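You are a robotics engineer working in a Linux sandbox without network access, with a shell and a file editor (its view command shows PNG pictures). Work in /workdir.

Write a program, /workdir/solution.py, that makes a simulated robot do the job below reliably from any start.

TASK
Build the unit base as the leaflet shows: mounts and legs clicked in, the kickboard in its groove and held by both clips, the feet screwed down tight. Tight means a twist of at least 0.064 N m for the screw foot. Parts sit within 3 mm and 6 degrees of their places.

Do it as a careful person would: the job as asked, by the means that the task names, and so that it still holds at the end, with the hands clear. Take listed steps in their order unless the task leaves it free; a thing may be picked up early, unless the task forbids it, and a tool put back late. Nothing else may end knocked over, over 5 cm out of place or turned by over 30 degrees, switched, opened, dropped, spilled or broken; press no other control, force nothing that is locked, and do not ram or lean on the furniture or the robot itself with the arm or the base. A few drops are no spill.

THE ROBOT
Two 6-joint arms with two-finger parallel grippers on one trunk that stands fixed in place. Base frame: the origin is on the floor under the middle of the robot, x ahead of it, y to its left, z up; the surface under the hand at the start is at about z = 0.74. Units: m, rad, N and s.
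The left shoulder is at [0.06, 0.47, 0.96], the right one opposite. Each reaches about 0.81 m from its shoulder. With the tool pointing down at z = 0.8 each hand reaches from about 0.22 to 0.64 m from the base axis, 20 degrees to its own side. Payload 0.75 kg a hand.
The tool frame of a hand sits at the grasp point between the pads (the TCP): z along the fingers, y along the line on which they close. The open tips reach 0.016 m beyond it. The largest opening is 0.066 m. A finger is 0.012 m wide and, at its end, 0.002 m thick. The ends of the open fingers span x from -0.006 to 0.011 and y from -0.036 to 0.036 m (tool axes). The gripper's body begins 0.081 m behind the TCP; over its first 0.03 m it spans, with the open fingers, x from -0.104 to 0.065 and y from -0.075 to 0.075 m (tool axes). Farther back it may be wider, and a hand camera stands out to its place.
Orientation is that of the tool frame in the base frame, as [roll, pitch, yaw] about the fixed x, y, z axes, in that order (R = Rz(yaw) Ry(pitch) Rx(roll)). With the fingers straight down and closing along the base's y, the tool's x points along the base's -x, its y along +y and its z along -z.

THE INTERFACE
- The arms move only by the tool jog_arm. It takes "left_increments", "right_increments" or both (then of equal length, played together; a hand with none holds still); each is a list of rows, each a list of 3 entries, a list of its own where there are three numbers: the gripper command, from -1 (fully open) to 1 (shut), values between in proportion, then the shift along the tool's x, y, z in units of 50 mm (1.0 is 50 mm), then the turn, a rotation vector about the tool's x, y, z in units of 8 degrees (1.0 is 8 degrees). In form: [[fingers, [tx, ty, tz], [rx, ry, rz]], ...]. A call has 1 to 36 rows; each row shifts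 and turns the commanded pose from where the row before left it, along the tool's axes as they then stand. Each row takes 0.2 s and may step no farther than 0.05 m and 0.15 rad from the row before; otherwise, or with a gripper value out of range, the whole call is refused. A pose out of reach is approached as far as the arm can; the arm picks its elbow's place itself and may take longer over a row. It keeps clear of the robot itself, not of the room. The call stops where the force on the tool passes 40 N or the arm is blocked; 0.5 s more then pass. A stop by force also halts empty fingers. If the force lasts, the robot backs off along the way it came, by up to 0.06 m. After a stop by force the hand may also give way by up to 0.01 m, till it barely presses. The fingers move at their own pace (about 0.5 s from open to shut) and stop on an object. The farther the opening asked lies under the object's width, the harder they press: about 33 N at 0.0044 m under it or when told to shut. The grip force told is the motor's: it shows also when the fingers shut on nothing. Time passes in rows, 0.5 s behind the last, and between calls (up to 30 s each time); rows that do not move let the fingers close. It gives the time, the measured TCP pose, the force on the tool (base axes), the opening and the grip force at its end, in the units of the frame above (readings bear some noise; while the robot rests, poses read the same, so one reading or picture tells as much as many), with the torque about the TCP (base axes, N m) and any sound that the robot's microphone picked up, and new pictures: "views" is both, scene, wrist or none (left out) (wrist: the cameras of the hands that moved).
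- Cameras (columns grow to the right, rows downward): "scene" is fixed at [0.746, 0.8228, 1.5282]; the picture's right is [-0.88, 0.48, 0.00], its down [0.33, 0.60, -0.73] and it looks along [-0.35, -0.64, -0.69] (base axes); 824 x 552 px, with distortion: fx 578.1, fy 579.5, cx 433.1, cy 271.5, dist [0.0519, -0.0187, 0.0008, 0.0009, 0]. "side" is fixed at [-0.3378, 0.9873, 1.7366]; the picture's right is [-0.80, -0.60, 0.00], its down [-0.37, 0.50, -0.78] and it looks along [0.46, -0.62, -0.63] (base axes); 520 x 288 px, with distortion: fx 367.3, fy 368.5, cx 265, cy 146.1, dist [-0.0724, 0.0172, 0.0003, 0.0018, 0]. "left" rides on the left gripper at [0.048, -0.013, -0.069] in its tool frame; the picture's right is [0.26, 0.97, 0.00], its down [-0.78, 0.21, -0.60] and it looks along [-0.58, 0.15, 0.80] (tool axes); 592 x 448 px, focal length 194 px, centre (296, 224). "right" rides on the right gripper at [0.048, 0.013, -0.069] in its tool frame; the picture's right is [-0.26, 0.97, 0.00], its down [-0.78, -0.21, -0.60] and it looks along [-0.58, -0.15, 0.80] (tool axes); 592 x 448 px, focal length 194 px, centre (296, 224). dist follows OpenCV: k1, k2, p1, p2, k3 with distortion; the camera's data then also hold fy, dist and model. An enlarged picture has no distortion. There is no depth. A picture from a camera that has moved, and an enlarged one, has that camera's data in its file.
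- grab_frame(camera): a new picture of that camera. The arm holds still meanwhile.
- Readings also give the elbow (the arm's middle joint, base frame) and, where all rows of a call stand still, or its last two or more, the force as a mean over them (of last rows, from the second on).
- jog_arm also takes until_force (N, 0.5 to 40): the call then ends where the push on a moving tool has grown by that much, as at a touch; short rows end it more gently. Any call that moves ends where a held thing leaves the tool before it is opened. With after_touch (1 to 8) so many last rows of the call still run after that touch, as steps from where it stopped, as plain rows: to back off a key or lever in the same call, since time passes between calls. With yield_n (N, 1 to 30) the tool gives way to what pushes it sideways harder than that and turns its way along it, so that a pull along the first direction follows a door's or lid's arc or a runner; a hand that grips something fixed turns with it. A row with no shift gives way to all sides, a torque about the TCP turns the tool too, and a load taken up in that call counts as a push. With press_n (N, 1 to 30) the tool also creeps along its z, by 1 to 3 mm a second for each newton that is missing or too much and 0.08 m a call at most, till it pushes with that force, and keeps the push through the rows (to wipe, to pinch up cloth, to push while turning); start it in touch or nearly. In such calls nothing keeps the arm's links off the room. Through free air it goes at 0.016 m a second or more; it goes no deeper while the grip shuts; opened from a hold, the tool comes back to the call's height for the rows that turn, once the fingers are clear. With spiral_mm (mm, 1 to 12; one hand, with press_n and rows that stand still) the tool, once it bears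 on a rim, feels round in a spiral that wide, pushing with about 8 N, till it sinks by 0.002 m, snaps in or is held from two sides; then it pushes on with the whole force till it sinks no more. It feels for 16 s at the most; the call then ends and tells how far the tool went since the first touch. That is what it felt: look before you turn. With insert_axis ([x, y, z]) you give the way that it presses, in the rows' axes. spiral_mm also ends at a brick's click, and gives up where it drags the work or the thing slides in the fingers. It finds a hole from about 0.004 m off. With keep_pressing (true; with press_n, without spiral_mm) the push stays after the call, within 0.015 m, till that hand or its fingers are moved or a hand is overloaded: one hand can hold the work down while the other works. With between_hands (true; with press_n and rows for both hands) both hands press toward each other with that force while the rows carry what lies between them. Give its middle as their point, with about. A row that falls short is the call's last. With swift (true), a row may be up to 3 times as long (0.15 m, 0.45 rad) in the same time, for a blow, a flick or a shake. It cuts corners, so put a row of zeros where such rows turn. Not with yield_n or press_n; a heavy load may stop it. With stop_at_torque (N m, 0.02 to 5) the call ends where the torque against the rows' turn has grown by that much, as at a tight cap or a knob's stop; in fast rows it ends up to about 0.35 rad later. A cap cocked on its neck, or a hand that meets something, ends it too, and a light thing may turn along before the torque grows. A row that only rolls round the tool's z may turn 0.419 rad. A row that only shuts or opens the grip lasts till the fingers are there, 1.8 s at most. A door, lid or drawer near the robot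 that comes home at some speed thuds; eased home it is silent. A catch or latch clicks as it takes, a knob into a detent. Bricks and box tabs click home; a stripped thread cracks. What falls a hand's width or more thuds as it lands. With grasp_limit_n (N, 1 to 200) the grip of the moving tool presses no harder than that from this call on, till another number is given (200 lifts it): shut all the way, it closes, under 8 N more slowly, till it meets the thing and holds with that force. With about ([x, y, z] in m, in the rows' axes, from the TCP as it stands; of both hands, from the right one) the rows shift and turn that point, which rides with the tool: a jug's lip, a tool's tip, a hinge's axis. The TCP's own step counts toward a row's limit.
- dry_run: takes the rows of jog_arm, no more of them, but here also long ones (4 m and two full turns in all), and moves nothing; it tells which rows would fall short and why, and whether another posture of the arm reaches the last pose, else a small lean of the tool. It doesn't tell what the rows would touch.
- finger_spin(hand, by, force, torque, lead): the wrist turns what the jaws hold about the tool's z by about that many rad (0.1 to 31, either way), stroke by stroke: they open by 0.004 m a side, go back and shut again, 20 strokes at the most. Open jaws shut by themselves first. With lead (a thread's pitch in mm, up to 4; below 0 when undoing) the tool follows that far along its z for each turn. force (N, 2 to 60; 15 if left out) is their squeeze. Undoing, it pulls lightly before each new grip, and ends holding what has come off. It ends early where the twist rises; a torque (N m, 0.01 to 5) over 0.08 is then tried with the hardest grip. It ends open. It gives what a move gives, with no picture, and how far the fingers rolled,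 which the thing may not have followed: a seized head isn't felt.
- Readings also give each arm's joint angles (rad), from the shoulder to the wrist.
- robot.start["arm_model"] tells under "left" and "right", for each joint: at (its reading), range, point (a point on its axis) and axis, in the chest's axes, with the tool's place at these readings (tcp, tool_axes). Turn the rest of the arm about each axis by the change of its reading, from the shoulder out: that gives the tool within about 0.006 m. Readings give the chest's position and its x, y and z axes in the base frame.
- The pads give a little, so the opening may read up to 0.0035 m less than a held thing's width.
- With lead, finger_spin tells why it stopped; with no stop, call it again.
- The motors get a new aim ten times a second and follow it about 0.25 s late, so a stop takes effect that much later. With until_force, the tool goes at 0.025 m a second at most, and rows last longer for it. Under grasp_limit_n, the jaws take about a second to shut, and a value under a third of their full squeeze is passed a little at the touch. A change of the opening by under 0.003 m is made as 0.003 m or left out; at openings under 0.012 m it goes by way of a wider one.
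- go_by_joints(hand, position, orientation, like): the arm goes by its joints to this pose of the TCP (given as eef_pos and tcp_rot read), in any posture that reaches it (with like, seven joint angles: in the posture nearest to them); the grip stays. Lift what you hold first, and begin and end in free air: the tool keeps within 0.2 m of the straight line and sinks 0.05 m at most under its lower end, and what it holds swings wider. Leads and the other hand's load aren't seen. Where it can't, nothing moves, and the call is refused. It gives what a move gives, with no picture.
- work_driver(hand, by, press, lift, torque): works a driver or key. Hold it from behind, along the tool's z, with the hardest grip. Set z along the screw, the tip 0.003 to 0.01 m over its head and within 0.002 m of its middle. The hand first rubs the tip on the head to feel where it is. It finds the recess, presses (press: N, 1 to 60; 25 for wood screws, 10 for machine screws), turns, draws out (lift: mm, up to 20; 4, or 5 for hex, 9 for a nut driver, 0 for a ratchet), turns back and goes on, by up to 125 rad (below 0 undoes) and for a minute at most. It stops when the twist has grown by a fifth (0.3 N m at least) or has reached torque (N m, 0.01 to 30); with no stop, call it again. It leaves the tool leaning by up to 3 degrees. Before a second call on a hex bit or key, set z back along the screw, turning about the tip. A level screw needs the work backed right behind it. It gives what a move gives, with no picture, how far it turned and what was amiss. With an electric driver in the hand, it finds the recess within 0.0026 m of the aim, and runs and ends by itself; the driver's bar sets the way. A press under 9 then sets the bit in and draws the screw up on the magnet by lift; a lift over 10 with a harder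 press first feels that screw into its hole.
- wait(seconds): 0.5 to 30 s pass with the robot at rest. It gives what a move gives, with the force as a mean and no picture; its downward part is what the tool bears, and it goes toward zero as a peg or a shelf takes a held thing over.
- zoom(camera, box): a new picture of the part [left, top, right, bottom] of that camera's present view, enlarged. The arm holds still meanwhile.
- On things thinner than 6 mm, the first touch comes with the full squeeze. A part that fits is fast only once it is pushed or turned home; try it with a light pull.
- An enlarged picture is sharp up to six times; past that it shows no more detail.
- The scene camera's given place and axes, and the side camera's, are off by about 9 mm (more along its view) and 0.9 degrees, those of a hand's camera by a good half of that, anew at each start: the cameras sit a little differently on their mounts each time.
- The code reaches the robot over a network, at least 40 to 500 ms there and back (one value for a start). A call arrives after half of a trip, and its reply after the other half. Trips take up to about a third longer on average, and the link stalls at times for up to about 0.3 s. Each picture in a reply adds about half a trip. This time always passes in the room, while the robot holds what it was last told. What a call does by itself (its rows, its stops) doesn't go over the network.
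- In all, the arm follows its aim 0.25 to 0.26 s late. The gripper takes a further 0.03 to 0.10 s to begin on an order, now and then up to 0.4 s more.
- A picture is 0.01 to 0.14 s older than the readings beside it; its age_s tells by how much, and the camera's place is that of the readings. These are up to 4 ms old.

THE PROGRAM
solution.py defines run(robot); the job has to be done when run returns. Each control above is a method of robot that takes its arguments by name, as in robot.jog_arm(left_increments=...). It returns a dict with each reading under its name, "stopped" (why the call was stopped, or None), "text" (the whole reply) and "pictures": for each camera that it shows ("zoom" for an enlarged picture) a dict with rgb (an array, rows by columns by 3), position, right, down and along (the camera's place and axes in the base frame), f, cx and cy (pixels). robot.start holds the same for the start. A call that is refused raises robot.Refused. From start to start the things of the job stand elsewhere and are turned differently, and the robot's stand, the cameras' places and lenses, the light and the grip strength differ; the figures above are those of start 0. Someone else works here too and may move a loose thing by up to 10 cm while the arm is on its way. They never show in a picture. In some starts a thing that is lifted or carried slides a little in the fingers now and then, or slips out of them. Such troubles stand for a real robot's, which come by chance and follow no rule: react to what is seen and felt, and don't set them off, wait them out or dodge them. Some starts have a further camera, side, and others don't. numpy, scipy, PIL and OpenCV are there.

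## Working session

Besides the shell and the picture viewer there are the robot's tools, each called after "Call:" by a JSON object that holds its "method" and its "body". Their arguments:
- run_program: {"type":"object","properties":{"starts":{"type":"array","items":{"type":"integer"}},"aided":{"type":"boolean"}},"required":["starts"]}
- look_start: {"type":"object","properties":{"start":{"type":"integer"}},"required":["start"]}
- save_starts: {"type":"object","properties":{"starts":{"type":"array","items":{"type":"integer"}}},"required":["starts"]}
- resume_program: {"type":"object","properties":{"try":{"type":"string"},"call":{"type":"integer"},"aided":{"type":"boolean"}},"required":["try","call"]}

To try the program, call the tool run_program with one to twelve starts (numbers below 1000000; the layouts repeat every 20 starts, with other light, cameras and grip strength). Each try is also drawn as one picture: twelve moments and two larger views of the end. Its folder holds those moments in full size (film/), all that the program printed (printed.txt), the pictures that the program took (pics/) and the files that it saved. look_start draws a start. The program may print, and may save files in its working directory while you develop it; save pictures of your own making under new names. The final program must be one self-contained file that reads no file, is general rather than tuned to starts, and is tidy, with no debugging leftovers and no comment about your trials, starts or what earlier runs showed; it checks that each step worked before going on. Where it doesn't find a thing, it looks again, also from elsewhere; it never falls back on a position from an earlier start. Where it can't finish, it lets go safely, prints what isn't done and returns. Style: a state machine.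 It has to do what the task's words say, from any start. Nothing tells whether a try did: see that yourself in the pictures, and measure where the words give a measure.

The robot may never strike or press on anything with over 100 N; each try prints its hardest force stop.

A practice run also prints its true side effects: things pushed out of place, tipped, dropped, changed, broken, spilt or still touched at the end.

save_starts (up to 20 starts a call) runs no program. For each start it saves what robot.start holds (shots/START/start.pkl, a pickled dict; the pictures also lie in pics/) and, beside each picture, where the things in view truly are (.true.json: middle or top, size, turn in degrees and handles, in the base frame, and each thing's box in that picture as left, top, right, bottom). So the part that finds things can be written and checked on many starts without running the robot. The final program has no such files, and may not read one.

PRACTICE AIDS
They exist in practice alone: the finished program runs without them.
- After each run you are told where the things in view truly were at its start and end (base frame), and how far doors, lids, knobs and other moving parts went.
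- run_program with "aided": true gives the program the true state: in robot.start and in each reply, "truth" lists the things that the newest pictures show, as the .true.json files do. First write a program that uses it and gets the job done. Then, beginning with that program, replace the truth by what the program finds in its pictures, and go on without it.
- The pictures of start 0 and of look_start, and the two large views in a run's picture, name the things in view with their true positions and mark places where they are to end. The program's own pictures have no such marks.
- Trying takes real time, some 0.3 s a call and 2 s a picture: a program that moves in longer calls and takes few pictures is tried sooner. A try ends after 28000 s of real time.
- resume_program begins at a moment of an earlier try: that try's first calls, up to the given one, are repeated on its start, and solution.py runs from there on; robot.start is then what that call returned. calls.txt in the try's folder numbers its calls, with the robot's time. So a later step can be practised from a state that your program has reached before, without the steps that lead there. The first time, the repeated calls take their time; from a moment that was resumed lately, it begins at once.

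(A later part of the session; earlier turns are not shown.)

```bash
cd /workdir && cat src/f_find.py src/g_plan.py
```

```text
# ---------------------------------------------------------------------------- finding things

VOXEL = 2 * CELL
LEVELS = TABLE + VOXEL * (np.arange(36) + 0.5)
COLOURS = ('black', 'grey', 'orange', 'green', 'pale')
AT_REST = (0.01, 0.01, 0.004, 0.004, 0.004, 0.3)


def carve(views, floor):
    """How surely each voxel over the table is filled with each colour, or is bare."""
    votes = np.zeros((len(LEVELS), *GRID[::2, ::2].shape[:2], len(COLOURS) + 1), np.float32)
    for view in views:
        board = view.likeness('white') * view.cover([place(floor, FLOOR_BLOCK)])
        image = np.dstack([view.likeness(colour) * (1 - board) for colour in COLOURS]
                          + [view.likeness('wood') + board]) * (1 - view.hidden[..., None])
        for level, height in enumerate(LEVELS):
            points = level_points(height)
            distance = norm(points - spot(view.camera), axis=-1)
            weight = view.shows(points, view.hidden) * np.minimum(0.3 / distance, 1) ** 4
            votes[level] += sample(image, view.pixels(points)) * weight[..., None]
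    bare, other = votes[..., -1], votes[..., :4].sum(-1)
    filled = {colour: votes[..., k] / (0.7 * votes[..., k] + 0.3 * np.maximum(other, votes[..., 4])
                                       + 2 * bare + 0.15) for k, colour in enumerate(COLOURS)}
    return filled | {'bare': bare / (votes.sum(-1) + 0.02)}


def fine(cells):
    """A map of voxel columns on the finer grid."""
    return cells.repeat(2, 0).repeat(2, 1)


def find_table(filled):
    """The grid cells of the table top, as far as it was seen."""
    wood = cv2.morphologyEx(np.uint8(filled['bare'][0] > 0.6), cv2.MORPH_OPEN, np.ones((9, 9)))
    return footprint(GRID[fine(wood) > 0])


def find_leaflet(filled, table):
    """Heights over the large pale thing on the table: a tent that rises from its near edge."""
    pale = (filled['pale'][0] > 0.4) & ndimage.binary_erosion(table[::2, ::2], iterations=4)
    base = fine(cv2.morphologyEx(np.uint8(pale), cv2.MORPH_OPEN, np.ones((13, 13)))) > 0
    if not base.any():
        return np.zeros(GRID_SHAPE)
    depth = CELL * np.cumsum(grown(np.uint8(footprint(GRID[base])), 4), 0, dtype=float)
    return np.minimum(TABLE + 2 * depth, 0.94)


def find_holders(views, allowed):
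    """The wooden blocks that hold mounts and feet; they are a little lighter than the table."""
    total, count = 0.0, 1e-3
    for view in views:
        bright = shades(view)[..., 2] - view.arm.wood[2]
        seen, shown = seen_from_above(view, np.dstack([bright, view.likeness('wood')]), 0.7565)
        distance = norm(level_points(TABLE) - spot(view.camera), axis=-1)
        weight = shown * (seen[..., 1] > 0.8) * (distance < 0.45)
        total, count = total + weight * seen[..., 0], count + weight
    wood = np.float32(count > 1.5)
    cells = VOXEL * (np.stack(np.indices((57, 57)), -1) - 28)
    yaws, scores = np.radians(np.arange(0, 90, 5)), []
    for yaw in yaws:
        local, sides = cells @ rz(yaw)[:2, :2], []
        for along, out in ((X, Y), (X, -Y), (Y, X), (Y, -X)):
            means = []
            for middle in (0.066, 0.086):
                strip = np.float32((abs(local @ along[:2]) < 0.07)
                                   & (abs(local @ out[:2] - middle) < 0.008))
                means.append(cv2.filter2D(np.float32(total / count * wood), -1, strip)
                             / (cv2.filter2D(wood, -1, strip) + 8))
            sides.append(np.tanh((means[0] - means[1]) / 0.3))
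        scores.append((np.mean(sides, 0) + np.min(sides, 0)) / 2)
    best = np.max(scores, 0) * (cv2.blur(wood, (27, 27)) > 0.6) * allowed[::2, ::2]
    peaks = np.argwhere((best > 0.42) & (best == ndimage.maximum_filter(best, 55)))
    peaks = sorted(peaks, key=lambda peak: best[tuple(peak)])[-2:]
    return [place(at(*GRID[2 * row, 2 * column], TABLE)
                  @ rz(yaws[np.argmax(scores, 0)[row, column]]), HOLDER) for row, column in peaks]


def voxels_of(points):
    """Level, row and column of the voxels that hold some points."""
    cells = np.round((points - [*GRID_LOW, LEVELS[0]]) / VOXEL).astype(int)[..., [2, 0, 1]]
    return np.clip(cells, 0, [len(LEVELS) - 1, GRID_SHAPE[0] // 2 - 1, GRID_SHAPE[1] // 2 - 1])


def probes_of(kind):
    """Points within a part, and points in a shell around it."""
    low, high = kind.corners.min(0) - 0.012, kind.corners.max(0) + 0.012
    points = np.random.default_rng(0).uniform(low, high, (4000, 3))
    planes = [ConvexHull(piece).equations for piece in kind.pieces]
    outside = np.min([(points @ plane[:, :3].T + plane[:, 3]).max(1) for plane in planes], 0)
    return points[outside < 0][:200], points[(outside > 0.004) & (outside < 0.011)][:200]


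def proposals(kind, tilt, filled, allowed):
    """(score, pose) for the ways in which a part at some tilt fits the filled voxels."""
    places = GRID[::2, ::2][allowed[::2, ::2] & (filled[2:7].max(0) > 0.4)]
    places = np.concatenate([np.c_[places, np.full(len(places), z)] for z in (0.743, FLOOR_TOP)])
    turns = 1 if kind.round and tilt % 180 == 0 else 72 if kind is KICKBOARD else 18
    inner, shell = probes_of(kind)
    for yaw in np.arange(turns) * 2 * np.pi / turns:
        pose = kind.resting(tilt, yaw)
        inside, around = (filled[tuple(voxels_of(places[:, None] + place(pose, points)).T)]
                          for points in (inner, shell))
        scores = inside.mean(0) - 0.7 * around.mean(0)
        yield from zip(scores[scores > 0.17], at(*places[scores > 0.17].T) @ pose)


def unlike(kind, poses):
    """The first few poses that differ clearly from each other; a leg also end for end."""
    chosen, axis = [], 2 if kind.round else 1
    for pose in poses[:300]:
        if all(pose[:3, axis] @ other[:3, axis] < 0.85 or abs(pose - other)[2, 3] > 0.01
               for other in chosen):
            chosen += [pose, pose @ kind.flip] if kind is LEG else [pose]
    return chosen[:10 if kind is CLIP else 4]


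def masks_for(kind, pose, views, others):
    """For each view, the pixels in which other things hide a part or look like it."""
    solids = [(solid, other.colour == kind.colour or k >= len(other.pieces))
              for other, where in others for k, solid in enumerate(solids_of(other, where))]
    masks = []
    for view in views:
        eye = spot(view.camera)
        cover = view.cover(solid for solid, alike in solids if alike
                           or norm(solid.mean(0) - eye) < norm(spot(pose, kind.middle) - eye))
        masks.append(view.hidden | grown(cover, 1 + 0.006 * view.f))
    return masks


def fit_part(kind, guess, views, others, spread, above=0.0, axes=np.eye(4)):
    return fit_edges(PartEdges(kind, above), views, guess, spread, (7, 4, 2.5, 1.5),
                     masks_for(kind, guess, views, others), axes)


def fit_resting(kind, guess, views, others, support, spread=AT_REST):
    """Fits a part that rests on something; the fit is void where the part would float."""
    under = support[footprint(place(guess, kind.corners))]
    fit = fit_part(kind, guess, views, others, spread, np.median(under) - 0.002)
    lowest = place(fit.pose, kind.corners)[:, 2].min()
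    return fit if TABLE - 0.006 < lowest < under.max() + 0.0065 else Fit(guess)


def merit(kind, fit):
    """Ranks fits. A foot's stem is seldom seen, so a foot is rather taken to stand on it."""
    return fit.matched * fit.share * (1.3 if kind is FOOT and tilt_of(fit.pose) < 1.2 else 1.0)


def turn_rails(pose, views):
    """The kickboard's pose, turned so that its rails lie on the side where dark is seen."""
    def darkness(pose):
        faces = place(pose, block((-108, -92, 92, 108), [15], (52, 64, 76)))
        return np.median([0] + [sample(view.likeness('black'), view.pixels(faces)[None]).mean()
                                for view in views if view.shows(faces, view.hidden).mean() > 0.4
                                and spot(inv(pose) @ view.camera)[1] > 0.04])
    return max(pose, pose @ rz(np.pi), key=darkness)


def find_parts(views, filled, allowed, support, seated, wanted):
    """The wanted loose parts. The likeliest place is checked against the edges, then the next."""
    ways = [(kind, tilt) for kind in KINDS if kind in wanted for tilt in kind.tilts]
    options = sorted(((score, way, pose) for way in ways
                      for score, pose in proposals(*way, filled[way[0].colour], allowed)),
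                     key=lambda option: -option[0])
    middles = np.array([spot(pose, way[0].middle) for _, way, pose in options]).reshape(-1, 3)
    colours = np.array([way[0].colour for _, way, _ in options])
    found, wanted = [], list(wanted)

    def near(kind, pose):
        local = place(inv(pose), middles)
        beyond = local - np.clip(local, kind.corners.min(0), kind.corners.max(0))
        return norm(beyond, axis=1) < 0.011

    def best_fit(group, least):
        middle = middles[group[:1]]
        close = sorted((view for view in views if view.shows(middle, view.hidden)[0]),
                       key=lambda view: norm(spot(view.camera) - middle))[:6]
        fits = [(way[0], fit_resting(way[0], guess, close, seated + found, support))
                for way in ways if way[0] in wanted
                for guess in unlike(way[0], [options[k][2] for k in group if options[k][1] == way])]
        return max(((kind, fit) for kind, fit in fits if fit.share > least and fit.matched > 60),
                   key=lambda pair: merit(*pair), default=(None, None))

    for least in (0.72, 0.55):
        unexplained = np.ones(len(options), bool)
        for kind, pose in seated + found:
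            unexplained &= ~near(kind, pose)
        for _ in range(len(wanted) + 8):
            unexplained &= np.isin(colours, [kind.colour for kind in wanted])
            if not unexplained.any():
                break
            _, (kind, _), pose = options[unexplained.argmax()]
            group = np.flatnonzero(unexplained & near(kind, pose) & (colours == kind.colour))
            unexplained[group] = False
            kind, fit = best_fit(group, least)
            if fit:
                found.append((kind, turn_rails(fit.pose, views) if kind is KICKBOARD else fit.pose))
                wanted.remove(kind)
                unexplained &= ~near(kind, fit.pose)
    return [Part(kind, pose) for kind, pose in found]


# ------------------------------------------------------------------------------------ planning

TURNS = rz(np.arange(36) * np.pi / 18)
LEANS = np.array([0] + [sign * lean for lean in (10, 20, 30, 40, 50, 60, 75, 90, 110, 130)
                        for sign in (1, -1)])
HOVER = 0.02
LIFT = at(z=0.045)
STROKE = np.linspace(-2.7, 2.7, 39)
KICKBOARD_LEAN = at(y=-0.004) @ rx(0.15) @ at(y=0.008)


@dataclass(eq=False)
class Move:
    """One pick and put. It ends in a seat, or else at a free place for a new grasp."""
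    arm: Arm
    part: Part
    held: np.ndarray  # the part's pose in the tool frame
    width: float
    goal: np.ndarray  # the part's pose at the end, in the floor board's frame
    seat: Seat
    failures: int = 0
    landings: list = field(default_factory=list)  # where it has come down on the seat's rim
    drift: np.ndarray = 0.0  # how far it tends to stray from its aim on the way down


class Grips:
    """The ways to take a kind of part: tool poses in the part's frame, up to its own symmetry."""

    def __init__(self, kind):
        turns = ([0] if kind.round else [0, 180] if kind is KICKBOARD
                 else [side + skew for side in (90, 270) for skew in (0, -15, 15, -30, 30)])
        rows = [(turn, lean, height, width) for height, width, steepest in kind.holds
                for lean in LEANS[abs(LEANS) <= steepest] for turn in turns]
        turn, lean, height, self.widths = np.array(rows, float).T
        self.kind = kind
        self.tools = rz(np.radians(turn)) @ at(z=height) @ ry(np.radians(180 - lean)) @ at(*-PAD)
        self.penalty = 0.15 * (height != height[0]) + 0.3 * np.sin(2 * np.radians(turn)) ** 2

    def rate(self, arms, space, pose, hover):
        """For each arm and grip, the least cost of holding the part at a pose, and the tool there.

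        hover: a displacement of the part that has to be in reach as well.
        """
        tools = pose @ TURNS[:None if self.kind.round else 1, None] @ self.tools
        costs = np.zeros((len(arms),) + tools.shape[:2])
        for arm, cost in zip(arms, costs):
            q = arm.joints_for(tools)
            cost += (0.6 * arm.strain(q) + 0.6 * arm.strain(arm.joints_for(hover @ tools))
                     + 0.5 * (1 + tools[..., 2, 2]) + 2 * tools[..., 2, 1] ** 2)
            cost[tools[..., 2, 2] > -0.4] = np.inf
            for width in set(self.widths):
                check = np.isfinite(cost) & (self.widths == width)
                cost[check] += space.crowding(arm, q[check], width + JAW_ROOM)
        return costs.min(1), tools[costs.argmin(1), np.arange(len(self.tools))]

    def rate_resting(self, arms, space, pose):
        return self.rate(arms, space, pose, LIFT)

    def rate_seat(self, arms, space, pose):
        """As rate, for pressing the part into a seat, which is surer with an upright tool."""
        lean = pose @ KICKBOARD_LEAN @ inv(pose) if self.kind is KICKBOARD else np.eye(4)
        costs, tools = self.rate(arms, space, pose, at(z=self.kind.entry + HOVER) @ lean)
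        return costs + 3.5 * (1 + tools[..., 2, 2]) + 0.2 * (tools[..., 2, 0] > 0.05), tools


def free_places(work, space):
    """A few roomy places on the table, well apart and as near to both arms as may be."""
    room = CELL * ndimage.distance_transform_edt(work.table & (space.heights < TABLE + 0.002))
    points = lattice(np.arange(0.24, 0.62, 0.01), np.arange(-0.45, 0.45, 0.01), [TABLE])
    points = points[look_up(room, points) > 0.05]
    worth = 3 * np.minimum(look_up(room, points), 0.08) - norm(points - (0.35, 0, TABLE), axis=1)
    chosen = []
    for point in points[np.argsort(-worth)]:
        if all(norm(point - other) > 0.09 for other in chosen):
            chosen.append(point)
    return [at(*point) for point in chosen[:6]]


def stations(work, kind, space):
    """Free poses in which a part can be set down for a new grasp, upright or on its side."""
    if kind is KICKBOARD:
        return []
    table = free_places(work, space)
    small = lattice((-0.09, -0.045, 0, 0.045, 0.09), (-0.055, 0.01, 0.08))
    poses = [where @ kind.resting(0, yaw) for yaw in np.arange(1 if kind.round else 4) * np.pi / 2
             for where in [*work.floor @ at(*small.T), *table]]
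    poses += [where @ kind.resting(tilt, yaw) for tilt in kind.tilts if 80 < tilt < 120
              for where in [*work.floor @ at(y=[-0.035, 0.05]), *table]
              for yaw in np.arange(12) * np.pi / 6]
    corners = place(np.array(poses), kind.corners)
    corners[..., 2] = corners[..., 2].min(1, keepdims=True)
    return [pose for pose, gap in zip(poses, space.gap(corners, 25)) if gap > -0.004]


def plan_move(work, parts, seats):
    """The first move on the cheapest way of one of the parts into one of the seats.

    A part goes first if it would be hard to get at once these seats are filled.
    """
    grips, floor, arms = Grips(parts[0].kind), work.floor, work.arms
    space = work.space(without=parts if len(parts) == 1 else ())
    ends = [(seat, work.seat_pose(seat)) for seat in seats]
    later = Space(work.space(without=parts).heights,
                  [solid for _, pose in ends for solid in solids_of(grips.kind, pose)])
    costs, tools = zip(*(grips.rate_seat(arms, space, pose) for _, pose in ends))
    takes, take_tools = zip(*(grips.rate_resting(arms, work.space(without=[part]), part.pose)
                              for part in parts))
    takes = np.array([cost + grips.penalty + 0.4 * part.failures * work.random.random(cost.shape)
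                      for part, cost in zip(parts, takes)])
    hardest = (takes + np.min(costs, 0)).min((1, 2)).max()
    places = stations(work, grips.kind, space) if hardest > 1.2 else []
    if places:
        rests, rest_tools = zip(*(grips.rate_resting(arms, space, pose) for pose in places))
        rests = np.array(rests) + 0.5 * grips.penalty
        onward = np.min(costs, 0)
        for _ in range(3):
            puts = rests + 1.0 + (rests + onward).min((1, 2), keepdims=True)
            onward = np.minimum(onward, puts.min(0))
        ends += [(None, pose) for pose in places]
        costs, tools = costs + tuple(puts), tools + rest_tools
    haste = [min(grips.rate_resting(arms, later, part.pose)[0].min(), 8) for part in parts]
    totals = np.array([cost + np.array(costs) - lead for cost, lead in zip(takes, haste)])
    if np.isinf(totals.min()):
        raise Trouble(f'there is no way to take a {grips.kind.name} to its seat')
    which, end, side, grip = np.unravel_index(totals.argmin(), totals.shape)
    held = inv(take_tools[which][side, grip]) @ parts[which].pose
    return Move(arms[side], parts[which], held, grips.widths[grip],
                inv(floor) @ tools[end][side, grip] @ held, ends[end][0])


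def plan_put(work, move, seats):
    """Gives the part in hand a new goal: a seat, else a free place, else where it came from."""
    grips, space, arms = Grips(move.part.kind), work.space(), [move.arm]
    grips.tools, grips.widths = inv(move.held)[None], np.array([move.width])
    options = [(0, seat, grips.rate_seat(arms, space, work.seat_pose(seat))) for seat in seats]
    options += [(5, None, grips.rate_resting(arms, space, pose))
                for pose in stations(work, grips.kind, space)]
    options += [(20, None, (np.zeros((1, 1)), (move.part.pose @ grips.tools)[None]))]
    _, move.seat, (_, tools) = min(options, key=lambda option: option[0] + option[2][0].item())
    move.goal, move.landings = inv(work.floor) @ tools[0, 0] @ move.held, []


def plan_hold(work, seats, shift=np.zeros(3)):
    """The best way to take hold of the part in one of some seats, and to keep it over a shift."""
    options = []
    for seat in seats:
        grips, pose = Grips(seat.kind), work.floor @ (seat.local if seat.done else seat.seen)
        costs, tools = grips.rate(work.arms, work.space(without=[seat]), pose, at(*shift) @ LIFT)
        costs += grips.penalty + 2 * (1 + tools[..., 2, 2])
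        side, grip = np.unravel_index(costs.argmin(), costs.shape)
        lever = spot(pose) - spot(work.floor)
        options.append((costs.min() + 8 * norm(np.cross(lever, unit(shift))[2]) - 3 * lever @ unit(shift),
                        Move(work.arms[side], Part(seat.kind, pose), inv(tools[side, grip]) @ pose,
                             grips.widths[grip], seat.local, seat)))
    cost, move = min(options, key=lambda option: option[0], default=(np.inf, None))
    return move if np.isfinite(cost) else None


def likeliest_mouth(play, landings):
    """Where a seat's mouth most likely is, now that some places were found to be rim."""
    places = play * lattice(*[np.linspace(-5, 5, 31)] * 2, [0])

    def opens_at(points):
        return np.exp(-(norm((points[..., None, :] - places)[..., :2], axis=-1) / play) ** 4)

    belief = np.exp(-norm(places, axis=1) / 0.0005)
    for landing in landings:
        belief *= 1 - 0.85 * opens_at(landing)
    return places[(opens_at(places) @ belief).argmax()]


def screwing_posture(arm, foot):
    """The posture at the start of a stroke: the tool's axis on that of an upright foot."""
    return np.r_[arm.joints_for(arm.facing(spot(foot) + (FOOT.holds[0][0] + PAD[2]) * Z))[:5], STROKE[0]]


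def plan_screwing(work, seat):
    """The arm that can turn the foot in a seat, or None."""
    def strain(arm):
        return arm.strain(screwing_posture(arm, at(z=0.02) @ work.floor @ seat.local))
    arm = min(work.arms, key=strain)
    return arm if np.isfinite(strain(arm)) else None


def plan_shift(work):
    """A clear shift of the floor board that brings its open seats within easy reach, or None."""
    shifts = lattice(np.arange(-36, 13) * 0.005, np.arange(-28, 29) * 0.005, [0])
    seats = [seat for seat in work.seats if not seat.done and seat.kind in (KICKBOARD, FOOT)]
    points = np.array([spot(work.seat_pose(seat), (0, -0.02 * (seat.kind is KICKBOARD), 0))
                       for seat in seats])
    reach = np.array([norm((points + shifts[:, None] - arm.shoulder)[..., :2], axis=2)
                      for arm in work.arms]).min(0)
    only_feet = all(seat.kind is FOOT for seat in seats)
    easy_reach, nearest, worth = (0.555, 0.325, 0.004) if only_feet else (0.6, 0.345, 0.02)
    beyond = norm(np.maximum(reach - easy_reach, 0), axis=1)

    loose = Space(work.ground, [solid for part in work.parts
                                for solid in solids_of(part.kind, part.pose)])
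    cells = CELL * (np.stack(np.indices((181, 181)), -1) - 90)
    stamp = np.float32((abs(cells @ work.floor[:2, :2]) < FLOOR_HALF + 0.008).all(-1))
    overlap = cv2.filter2D(np.float32(loose.heights > TABLE + 0.002), -1, stamp)
    swept = look_up(overlap, spot(work.floor) + shifts[:, None] * np.linspace(0, 1, 30)[:, None])
    holes = place(work.floor, np.pad(HOLES, ((0, 0), (0, 1)))) + shifts[:, None]
    borne = look_up(ndimage.binary_erosion(work.table, iterations=5), holes).all(1)
    clear = (borne & (np.diff(swept, axis=1) < 0.5).all(1)
             & (work.floor[0, 3] + shifts[:, 0] > nearest))

    best = np.where(clear, beyond + 0.03 * norm(shifts, axis=1), np.inf).argmin()
    now = beyond[norm(shifts, axis=1).argmin()]
    if clear[best] and now > 0.015 and now - beyond[best] > worth:
        return shifts[best]
    return None


def plan_drag(work):
    """A hold on a bare mount or leg and the next stretch to drag the floor board, or None."""
    tops = {tuple(seat.local[:2, 3]): seat for seat in work.seats if seat.filled}
    handles = [seat for seat in tops.values() if seat.done and seat.kind.snaps]
    shift = plan_shift(work) if handles else None
    if shift is None:
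        return None
    shift = shift / np.ceil(norm(shift) / 0.07)
    move = plan_hold(work, handles, shift)
    return move and (move, shift)
```

```bash
cd /workdir && cat src/h_robot.py
```

```text
# ------------------------------------------------------------------------ moving and looking

TABLE_POINTS = lattice(np.arange(0.2, 0.82, 0.03), np.arange(-0.75, 0.76, 0.03), [TABLE + 0.02])
ON_THE_TABLE = (0.001, 0.001, 0.0007, 0.003, 0.003, 0.005)
ON_THE_FLOOR = (0.003, 0.003, 0.0004, 0.005, 0.005, 0.005)


class Workplace:
    """The arms, what is known of the things on the table, and the ways to move and look."""

    def __init__(self, robot):
        self.robot = robot
        self.arms = [Arm(robot, 'left'), Arm(robot, 'right')]
        for arm in self.arms:
            arm.sight = View(robot.start['pictures'][arm.side], arm)
        self.active = None
        self.random = np.random.default_rng(0)
        self.floor = self.table = None
        self.seats, self.parts = make_seats(), []
        self.ground = np.maximum(bare_ground(), np.where(GRID[..., 0] < 0.58, 0.86, 0.94))
        self.ground = self.ground.astype(np.float32)

    # What is known

    def seat_pose(self, seat):
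        pose = self.floor @ seat.local
        if seat.kind is FOOT and seat.done:
            pose = pose @ at(z=FOOT_TIGHT - seat.local[2, 3])
        return pose

    def things(self, without=()):
        """Kind and pose of each seated or loose part."""
        return ([(seat.kind, self.seat_pose(seat)) for seat in self.seats
                 if seat.filled and seat not in without]
                + [(part.kind, part.pose) for part in self.parts if part not in without])

    def space(self, without=(), parts=True):
        solids = [] if self.floor is None else [place(self.floor, FLOOR_BLOCK)]
        for kind, pose in self.things(without) if parts else ():
            solids += solids_of(kind, pose)
        return Space(self.ground, solids)

    # Moving

    def travel(self, arm, goal):
        """Brings an arm to a posture, over everything, once the other arm has made room."""
        if self.active not in (arm, None):
            self.park(self.active)
        self.active = arm
        arm.force = np.zeros(3)
        up, across, down = self.space().route(arm, arm.within_range(goal))
        if len(up) > 2:
            arm.follow(up[1:])
        arm.trim = np.zeros(6)
        arm.anchor()
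        arm.follow(np.vstack([across[::2], across[-1]]))
        if len(down) > 2:
            arm.follow(down[1:])

    def park(self, arm):
        self.active = arm
        self.travel(arm, arm.joints_for(arm.facing(np.array([0.36, 0.53 * arm.sign, 1.04]))))
        self.active = None

    # Looking

    def view(self, arm):
        return View(self.robot.grab_frame(camera=arm.side)['pictures'][arm.side], arm)

    def close_up(self, arm, points):
        """An enlarged picture of some points."""
        size = arm.sight.size
        pixels = arm.sight.project(place(inv(arm.tool() @ arm.eye), points))
        low, high = np.clip([pixels.min(0) - 18, pixels.max(0) + 18], 0, size)
        half = size / 2 * np.clip(((high - low) / size).max(), 0.2, 1)
        middle = np.clip((low + high) / 2, half, size - half)
        box = np.r_[middle - half, middle + half].tolist()
        return View(self.robot.zoom(camera=arm.side, box=box)['pictures']['zoom'], arm)

    def outlooks(self, arm, tools, targets):
        """The safe postures among some tool poses, their cameras' places and what they show."""
        postures, space, sight = arm.joints_for(np.array(tools)), self.space(), arm.sight
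        postures = postures[arm.strain(postures) < 0.5]
        postures = postures[space.headroom(arm, postures[:, None], 25) > 0.03]
        if not len(postures):
            raise Trouble('no place to look from')
        cameras = arm.tool_at(postures) @ arm.eye
        shown = sight.shows(place(sight.camera @ inv(cameras), targets), sight.hidden)
        return postures, spot(cameras), shown

    def beside(self, arm, tool, point):
        """A tool pose near a given one, from which a point is seen from above, clear of the load."""
        tools = at(*place(TURNS[::2], [0.055 * X])[:, 0].T) @ tool
        postures, sight = arm.joints_for(tools), arm.sight
        pixels = sight.project(place(inv(tools @ arm.eye), [point]))
        hand = sight.project(place(inv(arm.eye), np.vstack([*arm.load, finger_points(0.035)])))
        room = np.min([norm(pixels - hand, axis=2).min(1), *(pixels[:, 0].T - 10),
                       *(sight.size * [1, 0.55] - pixels[:, 0]).T], 0)
        steepness = unit(spot(tools @ arm.eye) - point)[:, 2]
        merit = np.minimum(room, 45) + 60 * steepness - 10 * arm.strain(postures)
        merit[self.space().headroom(arm, postures[:, None], 7) < 0.005] = -np.inf
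        return tools[merit.argmax()] if np.isfinite(merit.max()) else tool

    def visit(self, arm, postures):
        """Goes to each of some postures, with open jaws, and comes to rest there."""
        for q in postures:
            self.travel(arm, q)
            arm.opening = FULL_OPENING
            arm.rest()
            yield q

    def views(self, arm, targets, count, least=0.0):
        """Yields wide views of the targets, from postures unlike each other."""
        draws = self.random.uniform([0.22, -0.08, 0.92, -0.4, -0.4, -1.7],
                                    [0.66, 0.62, 1.06, 0.6, 0.4, 1.7], (900, 6))
        draws[:, 1] *= arm.sign
        postures, eyes, shown = self.outlooks(
            arm, [arm.facing(draw[:3], *draw[3:]) for draw in draws], targets)
        distance = norm(targets - eyes[:, None], axis=2)
        worth = shown * np.minimum(0.36 / distance, 1) ** 3 * (shown.mean(1)[:, None] >= least)
        traits = np.c_[eyes / 0.25, postures[:, 3:] / 2.5]
        need, novelty, chosen = np.ones(len(targets)), np.ones(len(postures)), []
        for _ in range(count):
            best = (np.sqrt(worth @ need) * novelty).argmax()
            chosen.append(postures[best])
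            need = need * (1 - 0.5 * worth[best])
            novelty = np.minimum(novelty, norm(traits - traits[best], axis=1))
        for _ in self.visit(arm, sorted(chosen, key=lambda q: q[0] * arm.sign)):
            yield self.view(arm)

    def close_views(self, arm, kind, pose, thing, count=2):
        """Enlarged, slanting and unhindered views of a part or a filled seat, from several sides."""
        middle, corners = spot(pose, kind.middle), place(pose, kind.corners)
        draws = self.random.uniform([-0.14, -0.04, 0.06, -0.6, -0.6, -2.6],
                                    [0.08, 0.04, 0.2, 0.9, 0.6, 2.6], (1500, 6))
        targets = corners[::len(corners) // 24]
        postures, eyes, shown = self.outlooks(
            arm, [arm.facing(middle, *draw[3:]) @ at(*-draw[:3]) for draw in draws], targets)
        rays = eyes[:, None] - targets
        along = targets[:, None] + unit(rays)[:, :, None] * np.linspace(0.02, 0.15, 14)[:, None]
        clear = self.space(without=[thing]).gap(along, 2) > 0
        ways, distance = unit(eyes - middle), norm(eyes - middle, axis=1)
        worth = (0.01 + (shown & clear).mean(1)) ** 2 * np.exp(
            -((ways[:, 2] - 0.7) / 0.35) ** 2 - 3 * distance - 0.1 * norm(postures - arm.goal, axis=1))
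        chosen = []
        for _ in range(count):
            chosen.append(postures[worth.argmax()])
            worth = worth * np.minimum(norm(ways - ways[worth.argmax()], axis=1), 0.8)
        return [self.close_up(arm, corners) for _ in self.visit(arm, chosen)]

    def fit_floor(self, views, reaches, spread):
        """Fits the floor board near where it was, leaving out what the parts hide."""
        solids = [solid for thing in self.things() for solid in solids_of(*thing)]
        masks = [view.hidden | grown(view.cover(solids + view.load), 5) for view in views]
        return fit_edges(FLOOR_EDGES, views, levelled(self.floor), spread, reaches, masks)

    def track_floor(self, views):
        """Follows the floor board, which may have slid a little; False if the views disagree."""
        for reaches, looseness in (((5, 3, 2), 1), ((20, 12, 7, 4, 2), [10, 10, 1, 1, 1, 10])):
            fit = self.fit_floor(views, reaches, np.multiply(ON_THE_TABLE, looseness))
            if fit.share > 0.8 or fit.expected < 20:
                self.floor = fit.pose
                return True
        return False

    def below(self, seat):
        """The filled seats that a seat stands on, from the floor board up."""
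        return [other for other in self.seats[:self.seats.index(seat)]
                if norm((other.local - seat.local)[:2, 3]) < 0.001]

    def track_post(self, arm, seats, held):
        """Follows the floor board by the parts that stand in one hole; False if they are not seen."""
        main = seats[:2][-1]
        post = replace(main.kind, pieces=[place(inv(main.local) @ seat.local, piece)
                                          for seat in seats for piece in seat.kind.pieces])
        pose, top = self.seat_pose(main), post.holds[0][0] * Z
        view = self.close_up(arm, place(pose, post.corners))
        fit = fit_part(post, pose, [view], self.things(without=seats) + [held], ON_THE_FLOOR, FLOOR_TOP)
        seen = fit.share > 0.6 and fit.matched > 40
        if seen:
            self.floor = at(*spot(fit.pose, top) - spot(pose, top)) @ self.floor
        return seen
```

```bash
cd /workdir && cat src/k_builder.py
```

```text
# ------------------------------------------------------------------------- the state machine

MOST_TROUBLES = 30
SEEN_BEFORE = (0.008, 0.008, 0.005, 0.15, 0.15, 0.3)
SEEN_CLOSELY = (0.003, 0.003, 0.001, 0.01, 0.01, 0.03)
IN_THE_JAWS = (0.003, 0.0008, 0.003, 0.015, 0.08, 0.02)
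IN_ITS_SEAT = (0.003, 0.003, 0.005, 0.03, 0.03, 0.1)
ON_ITS_LEG = (0.002, 0.002, 0.003, 0.01, 0.01, 0.01)
TIGHT_TWIST = 0.13


def floor_is_sure(fit, matched=200):
    return fit.matched >= matched and fit.share >= (0.75 if fit.matched > 130 else 0.9)


class Builder(Workplace):
    """Each state is a method that does one step, checks it, and returns the next state."""

    def __init__(self, robot):
        super().__init__(robot)
        self.first_views = []
        self.move = None   # the pick and put that is under way
        self.seat = None   # the filled seat that is being checked or finished
        self.doubt = None  # the place around which parts may have moved
        self.troubles = 0

    def step(self, state):
        try:
            return state()
        except (Trouble, self.robot.Refused) as trouble:
            print(f'{state.__name__}: {trouble}')
            self.troubles += 1
            return (self.recover if self.troubles < MOST_TROUBLES
                    else None if state == self.finish else self.finish)

    # Getting to know the place

    def make_ready(self):
        """Parks both arms and gets to know their joints."""
        for arm in self.arms:
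            self.park(arm)
            arm.measure_play()
        return self.find_floor

    def find_floor(self):
        """Looks for the floor board, first in the middle of the table and then all over it."""
        for reach in (0.2, 0.35, 0.8):
            targets = TABLE_POINTS[norm(TABLE_POINTS[:, :2] - (0.43, 0), axis=1) < reach]
            for arm in (arm for arm in self.arms if not arm.load):
                for view in self.views(arm, targets, 3):
                    if self.spot_floor(view):
                        return self.choose if self.first_views else self.calibrate
        raise Trouble('the floor board is not to be seen')

    def spot_floor(self, view):
        """Whether a view shows the floor board, where it was or anywhere else."""
        before = self.floor
        for anywhere in ([True] if before is None else [False, True]):
            if anywhere:
                self.floor = find_floor(view, before).pose
            fit = self.fit_floor([view], (12, 7, 4, 3), FREE)
            if floor_is_sure(fit, 90 if self.first_views else 200):
                self.floor = levelled(fit.pose)
                return True
        self.floor = before
        return False

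    def calibrate(self):
        """Views the floor board from many postures to learn where hands and cameras truly are."""
        sightings = []
        for arm in self.arms:
            first = len(sightings)
            for view in self.views(arm, place(self.floor, FLOOR_EDGES.points), 13, least=0.6):
                fit = fit_floor_widely(view, [self.floor])
                if not floor_is_sure(fit):
                    fit = find_floor(view, self.floor)
                if floor_is_sure(fit):
                    sightings.append((view, view.to_camera @ fit.pose, fit.doubt))
                    self.floor, misses = calibrate(self.arms, sightings, self.floor)
            if len(sightings) - first < 8:
                raise Trouble('too few clear views of the floor board')
        if np.percentile(misses, 85) > 2.5:
            raise Trouble('the views of the floor board disagree')
        self.first_views = [view for view, *_ in sightings]
        for view in self.first_views:
            view.update()
        for arm in self.arms:
            learn_colours(arm, [view for view in self.first_views if view.arm is arm], self.floor)
        return self.survey

    def survey(self):
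        """Looks for the loose parts: around a place in doubt, or else all over the table."""
        centre, radius = (spot(self.floor), 2.0) if self.doubt is None else (self.doubt, 0.17)

        def near(points):
            return norm(points[..., :2] - centre[:2], axis=-1) < radius

        targets, views, self.doubt = TABLE_POINTS[near(TABLE_POINTS)], [], None
        for arm in self.arms[::-1]:
            own = targets[targets[:, 1] * arm.sign > -0.1]
            if len(own) > 0.4 * len(targets):
                views += self.views(arm, own, 10 if radius > 1 else 5)
        filled = carve(views, self.floor)
        if self.table is None:
            self.table = find_table(filled)
            self.ground = Space(np.maximum(bare_ground(), find_leaflet(filled, self.table)),
                                find_holders(self.first_views + views, self.table)).heights
        self.parts = [part for part in self.parts if not near(spot(part.pose))]
        found = find_parts(views, filled, self.table & near(GRID) & (self.ground < 0.8),
                           self.space(parts=False).heights, self.things(), self.missing())
        self.parts += found
        self.ground = Space(self.ground, [
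            place(part.pose, KICKBOARD_STAND) for part in found
            if part.kind is KICKBOARD and tilt_of(part.pose) < 0.2]).heights
        return self.survey if self.missing() and radius < 1 else self.choose

    def missing(self):
        """The kinds of the parts that are neither seated nor known to lie somewhere."""
        kinds = [seat.kind for seat in self.seats if not seat.filled]
        for part in self.parts:
            kinds.remove(part.kind)
        return kinds

    # Deciding

    def open_seats(self):
        """The seats that are not done in the first step of the leaflet that has any."""
        seats = [seat for seat in self.seats if not seat.done]
        return [seat for seat in seats if seat.kind is seats[0].kind]

    def choose(self):
        """Decides what to do next."""
        seats = self.open_seats()
        empty = [seat for seat in seats if not seat.filled]
        if self.move:
            plan_put(self, self.move, empty if self.move.failures < 2 else [])
            return self.carry
        if self.seat:
            return self.check
        if self.doubt is not None or self.table is None:
            return self.survey
        if not seats:
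            return self.finish
        for self.seat in seats:
            if self.seat.filled and self.seat.kind is not FOOT:
                return self.regrip
            if self.seat.filled and plan_screwing(self, self.seat):
                return self.tighten
        self.seat = None
        staged = [part for part in self.parts
                  if (abs(spot(inv(self.floor) @ part.pose)[:2]) < FLOOR_HALF).all()]
        if not staged and plan_drag(self):
            return self.drag_floor
        parts = ([part for part in staged if part.kind is seats[0].kind]
                 or [part for part in self.parts if part.kind is seats[0].kind])
        if not parts or not empty:
            raise Trouble(f'no {seats[0].kind.name} is in sight or in reach')
        self.move = plan_move(self, parts, empty)
        return self.examine

    # Picking and putting

    def examine(self):
        """Looks closely at the chosen part, and plans again from what is seen."""
        part = self.move.part
        kind, self.doubt = part.kind, spot(part.pose)
        views = self.close_views(self.move.arm, kind, part.pose, part)
        others, support = self.things(without=[part]), self.space(parts=False).heights
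        guesses = [part.pose] + [part.pose @ kind.flip] * (kind in (LEG, FOOT))
        fit = max((fit_resting(kind, guess, views, others, support, SEEN_BEFORE)
                   for guess in guesses), key=lambda fit: fit.matched * fit.share)
        if fit.share < 0.65:
            raise Trouble(f'the {kind.name} is not where it was')
        part.pose = fit.pose
        self.move = plan_move(self, [part], [seat for seat in self.open_seats() if not seat.filled])
        return self.pick

    def approach(self, move):
        """Brings the open jaws over a part, and finds the part once more from there."""
        arm, part = move.arm, move.part
        self.travel(arm, arm.joints_for(LIFT @ part.pose @ inv(move.held)))
        arm.set_jaws(move.width + JAW_ROOM)
        view = self.close_up(arm, place(part.pose, part.kind.corners))
        fit = fit_part(part.kind, part.pose, [view], self.things(without=[part, move.seat]),
                       SEEN_CLOSELY, max(part.pose[2, 3], TABLE) if tilt_of(part.pose) < 0.3 else 0)
        if fit.matched > 0 and fit.share < 0.5:
            raise Trouble(f'the {part.kind.name} is not under the hand')
        part.pose = fit.pose

    def grasp(self, move):
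        """Comes down around a part and shuts the jaws on it."""
        arm, tool = move.arm, move.part.pose @ inv(move.held)
        arm.settle(at(z=0.032) @ tool, PAD, 0.001)
        arm.slide(tool)
        if norm(arm.miss(tool)) > 0.005:
            raise Trouble(f'the fingers do not get around the {move.part.kind.name}')
        move.held = at(*(tool[:3, :3].T @ arm.miss(tool)) * [1, 0, 1]) @ move.held
        arm.set_jaws(0)
        if not arm.holds(move.width):
            raise Trouble(f'the {move.part.kind.name} is not between the jaws')
        arm.load, arm.sounds = solids_of(move.part.kind, move.held), []

    def pick(self):
        """Takes the part and lifts it."""
        move = self.move
        self.approach(move)
        self.grasp(move)
        self.parts.remove(move.part)
        self.doubt = None
        move.arm.slide(at(z=0.03) @ move.arm.tool())
        return self.carry

    def tool_for(self, offset):
        """The tool pose that puts the held part at its goal, displaced in the goal's own axes."""
        return self.floor @ self.move.goal @ offset @ inv(self.move.held)

    def height(self):
        """How far the held part is above its goal."""
        move = self.move
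        return (spot(move.arm.tool() @ move.held) - spot(self.floor @ move.goal))[2]

    def see_held(self):
        """Finds how the part lies in the jaws, where it may have slid or turned."""
        move, kind = self.move, self.move.part.kind
        if not move.arm.holds(move.width):
            raise Trouble(f'the {kind.name} has left the jaws')
        view = self.close_up(move.arm, place(move.arm.tool() @ move.held, kind.corners))
        tool, best = move.arm.tool(), Fit(move.held)
        others = [thing for thing in self.things() if thing[0].colour == kind.colour]
        for drop, turn in ((0, 0), (0.007, 0), (0, 0.2), (0, -0.2), (0.014, 0)):
            guess = at(z=-drop) @ tool @ at(*PAD) @ ry(turn) @ at(*-PAD) @ move.held
            fit = fit_part(kind, guess, [view], others, IN_THE_JAWS, axes=tool)
            best = max(best, fit, key=lambda fit: fit.share)
            if best.share > 0.8:
                break
        if best.share < 0.5:
            raise Trouble(f'the {kind.name} is not seen in the jaws')
        move.held = inv(tool) @ best.pose
        move.arm.load = solids_of(kind, move.held)

    def carry(self):
        """Brings the part high over its goal, and looks at it and at what is to take it."""
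        arm, seat, kind = self.move.arm, self.move.seat, self.move.part.kind
        tool = at(z=0.03 + (kind.entry if seat else 0.015)) @ self.tool_for(np.eye(4))
        if seat and kind is not KICKBOARD:
            tool = self.beside(arm, tool, spot(self.seat_pose(seat), kind.entry * Z))
        self.travel(arm, arm.joints_for(tool))
        arm.rest()
        self.see_held()
        seen = self.track_floor([self.view(arm)])
        if not seat:
            return self.set_down
        if self.below(seat):
            seen = self.track_post(arm, self.below(seat), (kind, arm.tool() @ self.move.held))
        if not seen:
            raise Trouble(f'the seat of the {kind.name} is not where it was')
        return self.slot_in if kind is KICKBOARD else self.insert

    def set_down(self):
        """Stands or lays the part on the floor board, to be taken in another way."""
        move = self.move
        tool, middle = self.tool_for(np.eye(4)), spot(move.held, move.part.kind.middle)
        move.arm.settle(at(z=0.006) @ tool, middle, 0.001)
        move.arm.slide(at(z=-0.0007) @ tool, 0.003)
        move.part.pose = at(z=-self.height()) @ move.arm.tool() @ move.held
        self.parts.append(move.part)
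        return self.release

    def sink(self, goal):
        """Lowers the part to its goal, with a light push where it catches; True if it gets in."""
        move, kind = self.move, self.move.part.kind
        for height in np.r_[np.arange(kind.entry - 0.005, 0.002, -0.007), 0]:
            move.arm.slide(at(z=height) @ goal @ inv(move.held), 0.003)
            if self.height() > height + 0.003:
                break
        before = kind.entry + 0.001
        while kind.caught < self.height() < before - 0.0015:
            before = self.height()
            move.arm.push(-9 * Z)
        move.arm.force = np.zeros(3)
        return self.height() < kind.caught

    def insert(self):
        """Brings the part into its seat; where it lands on the rim, it tries another place."""
        move, kind = self.move, self.move.part.kind
        for _ in range(4 if kind is MOUNT else 1):
            aim = likeliest_mouth(kind.play, move.landings) - move.drift
            goal = self.floor @ at(*aim) @ move.goal
            hover = at(z=kind.entry + 0.005) @ goal @ inv(move.held)
            move.arm.settle(hover, spot(move.held), 0.0003 + 0.4 * kind.play)
            if self.sink(goal):
                return self.press
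            landing = spot(inv(self.floor) @ move.arm.tool() @ move.held) - spot(move.goal)
            move.landings.append(landing)
            move.drift = 0.6 * move.drift + 0.4 * np.clip(landing - aim, -0.002, 0.002) * [1, 1, 0]
            move.arm.slide(at(z=0.008) @ hover)
        if len(move.landings) > (15 if kind is MOUNT else 7):
            raise Trouble(f'the {kind.name} does not go in')
        return self.carry

    def slot_in(self):
        """Sets the leaning kickboard on the groove's edge, slides it in and rights it."""
        arm = self.move.arm
        for _ in range(3):
            arm.settle(self.tool_for(at(z=0.011) @ KICKBOARD_LEAN), spot(self.move.held), 0.001)
            for offset in (at(z=0.001) @ KICKBOARD_LEAN, at(y=-0.007, z=-0.002) @ KICKBOARD_LEAN,
                           at(y=-0.002, z=-0.002), at(z=-0.003)):
                arm.slide(self.tool_for(offset), 0.0015)
            if self.height() < KICKBOARD.caught:
                return self.press
            arm.slide(self.tool_for(at(z=0.025)))
            self.see_held()
        raise Trouble('the kickboard does not go into the groove')

    def press(self):
        """Presses the part home, harder and harder where it has to snap in."""
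        move, seat = self.move, self.move.seat
        try:
            for force in (12, 17, 22, 26, 30, 34) if seat.kind.snaps else (8, 10):
                if not move.arm.has_heard('snap'):
                    move.arm.push(-force * Z)
        except Trouble as stop:
            print(f'press: {stop}')
        seat.snapped = seat.snapped or move.arm.has_heard('snap')
        seat.filled, self.seat = True, seat
        return self.release

    def release(self):
        """Unloads the arm, opens the jaws and lifts them clear."""
        arm, self.move = self.move.arm, None
        arm.load = []
        arm.let_go()
        arm.slide(at(z=0.032) @ arm.tool_at(arm.goal))
        return self.choose

    # Finishing a filled seat

    def check(self):
        """Looks at how the part sits in its seat."""
        seat, self.seat = self.seat, None
        kind, pose = seat.kind, self.seat_pose(seat)
        arm = self.active or min(self.arms, key=lambda arm: norm(arm.shoulder - spot(pose)))
        views = self.close_views(arm, kind, pose, seat, 2 if kind is KICKBOARD else 1)
        self.track_floor(views if kind is KICKBOARD else [self.view(arm)])
        fit = self.fit_seated(seat, views)
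        seat.seen = inv(self.floor) @ fit.pose
        off = abs(step_of(inv(seat.local) @ seat.seen))
        seat.filled = fit.share > 0.55 and norm(off[:2]) < 0.012
        if not seat.filled:
            self.doubt = spot(fit.pose)
            raise Trouble(f'the {kind.name} is not in its seat')
        seat.checks += 1
        sits = off[2] < 0.0022 and (kind.round or off[5] < 0.12)
        if kind is KICKBOARD:
            sits = sits and off[0] < 0.0012 + 0.0004 * seat.checks and off[3] < 0.04
            aim_clips(self.seats, seat.seen)
        seat.done = kind is not FOOT and sits and (seat.snapped or not kind.snaps or seat.checks > 2)
        if seat.checks > 4 and not seat.done and kind is not FOOT:
            raise Trouble(f'the {kind.name} does not go home')
        return self.choose

    def fit_seated(self, seat, views):
        pose, others = self.seat_pose(seat), self.things(without=[seat])
        above = max(pose[2, 3] + seat.kind.entry * (seat.kind is not CLIP), FLOOR_TOP)
        best = Fit(pose)
        for rise in np.arange(0, seat.kind.entry, 0.008):
            fit = fit_part(seat.kind, pose @ at(z=rise), views, others, IN_ITS_SEAT, above)
            best = max(best, fit, key=lambda fit: fit.share)
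            if best.share > 0.85:
                break
        return best

    def regrip(self):
        """Takes hold of a part that is not quite home, and moves it there."""
        seat = self.seat
        self.move = move = plan_hold(self, [seat])
        self.approach(move)
        self.grasp(move)
        if seat.kind is KICKBOARD:
            move.arm.reach(self.tool_for(np.eye(4)), 0.0007, 4)
        return self.press

    def tighten(self):
        """Screws a foot down, stroke by stroke, till it bears the twist that makes it tight."""
        seat, frictions = self.seat, []
        arm = plan_screwing(self, seat)
        self.travel(arm, screwing_posture(arm, at(z=0.03) @ self.floor @ seat.seen))
        arm.set_jaws(FULL_OPENING)
        self.track_floor([self.view(arm)])
        for _ in range(8):
            left = self.see_foot(arm, seat)
            self.wind_back(arm, self.floor @ seat.seen)
            frictions.append(arm.twist())
            if self.stroke(arm, left, np.mean(frictions) + TIGHT_TWIST):
                if self.see_foot(arm, seat) > 0.002:
                    raise Trouble('the foot jams before it is down')
                seat.done, self.seat = True, None
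                arm.slide(at(z=0.025) @ arm.tool_at(arm.goal))
                return self.choose
        raise Trouble('the foot does not come tight')

    def see_foot(self, arm, seat):
        """Finds the foot between the open jaws; tells how far it has yet to go down."""
        pose = self.floor @ seat.local @ at(z=seat.seen[2, 3] - seat.local[2, 3] - 0.001)
        view = self.close_up(arm, place(pose, FOOT.corners))
        fit = fit_part(FOOT, pose, [view], [], ON_ITS_LEG, FLOOR_TOP + FOOT_TIGHT + 0.02)
        if fit.share < 0.6:
            raise Trouble('the foot is not seen on its leg')
        shift = spot(fit.pose, 0.028 * Z) - spot(pose, 0.028 * Z)
        self.floor = at(*shift[:2]) @ self.floor
        seat.seen = inv(self.floor) @ at(*shift) @ pose
        return seat.seen[2, 3] - FOOT_TIGHT

    @staticmethod
    def wind_back(arm, foot):
        """Turns the open jaws back, centres them on the foot, and starts them forward."""
        start = arm.tool_at(screwing_posture(arm, foot))
        arm.roll(STROKE[0])
        if norm(arm.miss(start, np.zeros(3)) * [1, 1, 0.5]) > 0.0013:
            arm.slide(at(z=0.02) @ arm.tool_at(arm.goal))
            arm.settle(at(z=0.02) @ start, np.zeros(3), 0.0007)
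            arm.slide(start)
        arm.roll(STROKE[1])

    @staticmethod
    def stroke(arm, left, wanted):
        """Turns the foot, by small steps where it may come down; True once it bears a twist."""
        arm.set_jaws(0, limit=12)
        if not arm.holds(FOOT.holds[0][1]):
            raise Trouble('the foot is not between the jaws')
        sunk = FOOT_PITCH * (STROKE[2:] - STROKE[1]) / 2 / np.pi
        path = arm.joints_for(at(z=-np.minimum(sunk, left + 0.001)) @ arm.tool_at(arm.goal))
        path[:, 5], twists = STROKE[2:], [0.0, 0.0]
        for piece in np.split(path, np.flatnonzero(sunk[1:] > left - 0.0007) + 1):
            arm.follow(piece)
            twists.append(arm.twist())
            if np.mean(twists[-3:]) > wanted:
                break
        print('  stroke', round(left * 1e3, 1), round(wanted, 2), np.round(twists[2:], 2))
        arm.set_jaws(FULL_OPENING)
        return np.mean(twists[-3:]) > wanted

    def drag_floor(self):
        """Drags the floor board by a seated part, to bring the open seats within reach."""
        move, shift = plan_drag(self)
        arm = move.arm
        self.approach(move)
        self.grasp(move)
        arm.load, start = [], arm.tool()
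        arm.force = 10 * unit(shift)
        for tool in straight(start, at(*shift) @ start, 0.015):
            arm.reach(tool, 0.004, 2)
        self.floor = at(*(spot(arm.tool(), PAD) - spot(start, PAD)) * [1, 1, 0]) @ self.floor
        arm.trim = np.zeros(6)
        arm.let_go()
        arm.slide(at(z=0.032) @ arm.tool_at(arm.goal))
        return self.find_floor

    # Trouble and the end

    def recover(self):
        """Gets the hand clear after trouble, and notes what has to be looked at again."""
        arm, move = self.active, self.move
        if move:
            move.failures += 1
            move.part.failures += 1
            if move.arm.load and not move.arm.holds(move.width):
                self.doubt, self.seat = spot(move.arm.tool()), move.seat
                move.arm.load = []
            if not move.arm.load or self.seat:
                self.move, move.arm.load = None, []
        if arm and arm.load:
            arm.push(np.zeros(3))
        elif arm:
            arm.let_go()
        if arm:
            self.park(arm)
        return self.find_floor

    def finish(self):
        """Sets down what is still held, parks the arms and tells what is left to do."""
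        if self.move and self.move.arm.load:
            plan_put(self, self.move, [])
            for state in (self.carry, self.set_down, self.release):
                state()
        if self.active:
            self.active.let_go()
            self.park(self.active)
        return None


def run(robot):
    builder = Builder(robot)
    state = builder.make_ready
    while state:
        state = builder.step(state)
    left = [seat.kind.name for seat in builder.seats if not seat.done]
    print('Not done: ' + ', '.join(left) if left else 'The unit base is built.')
```

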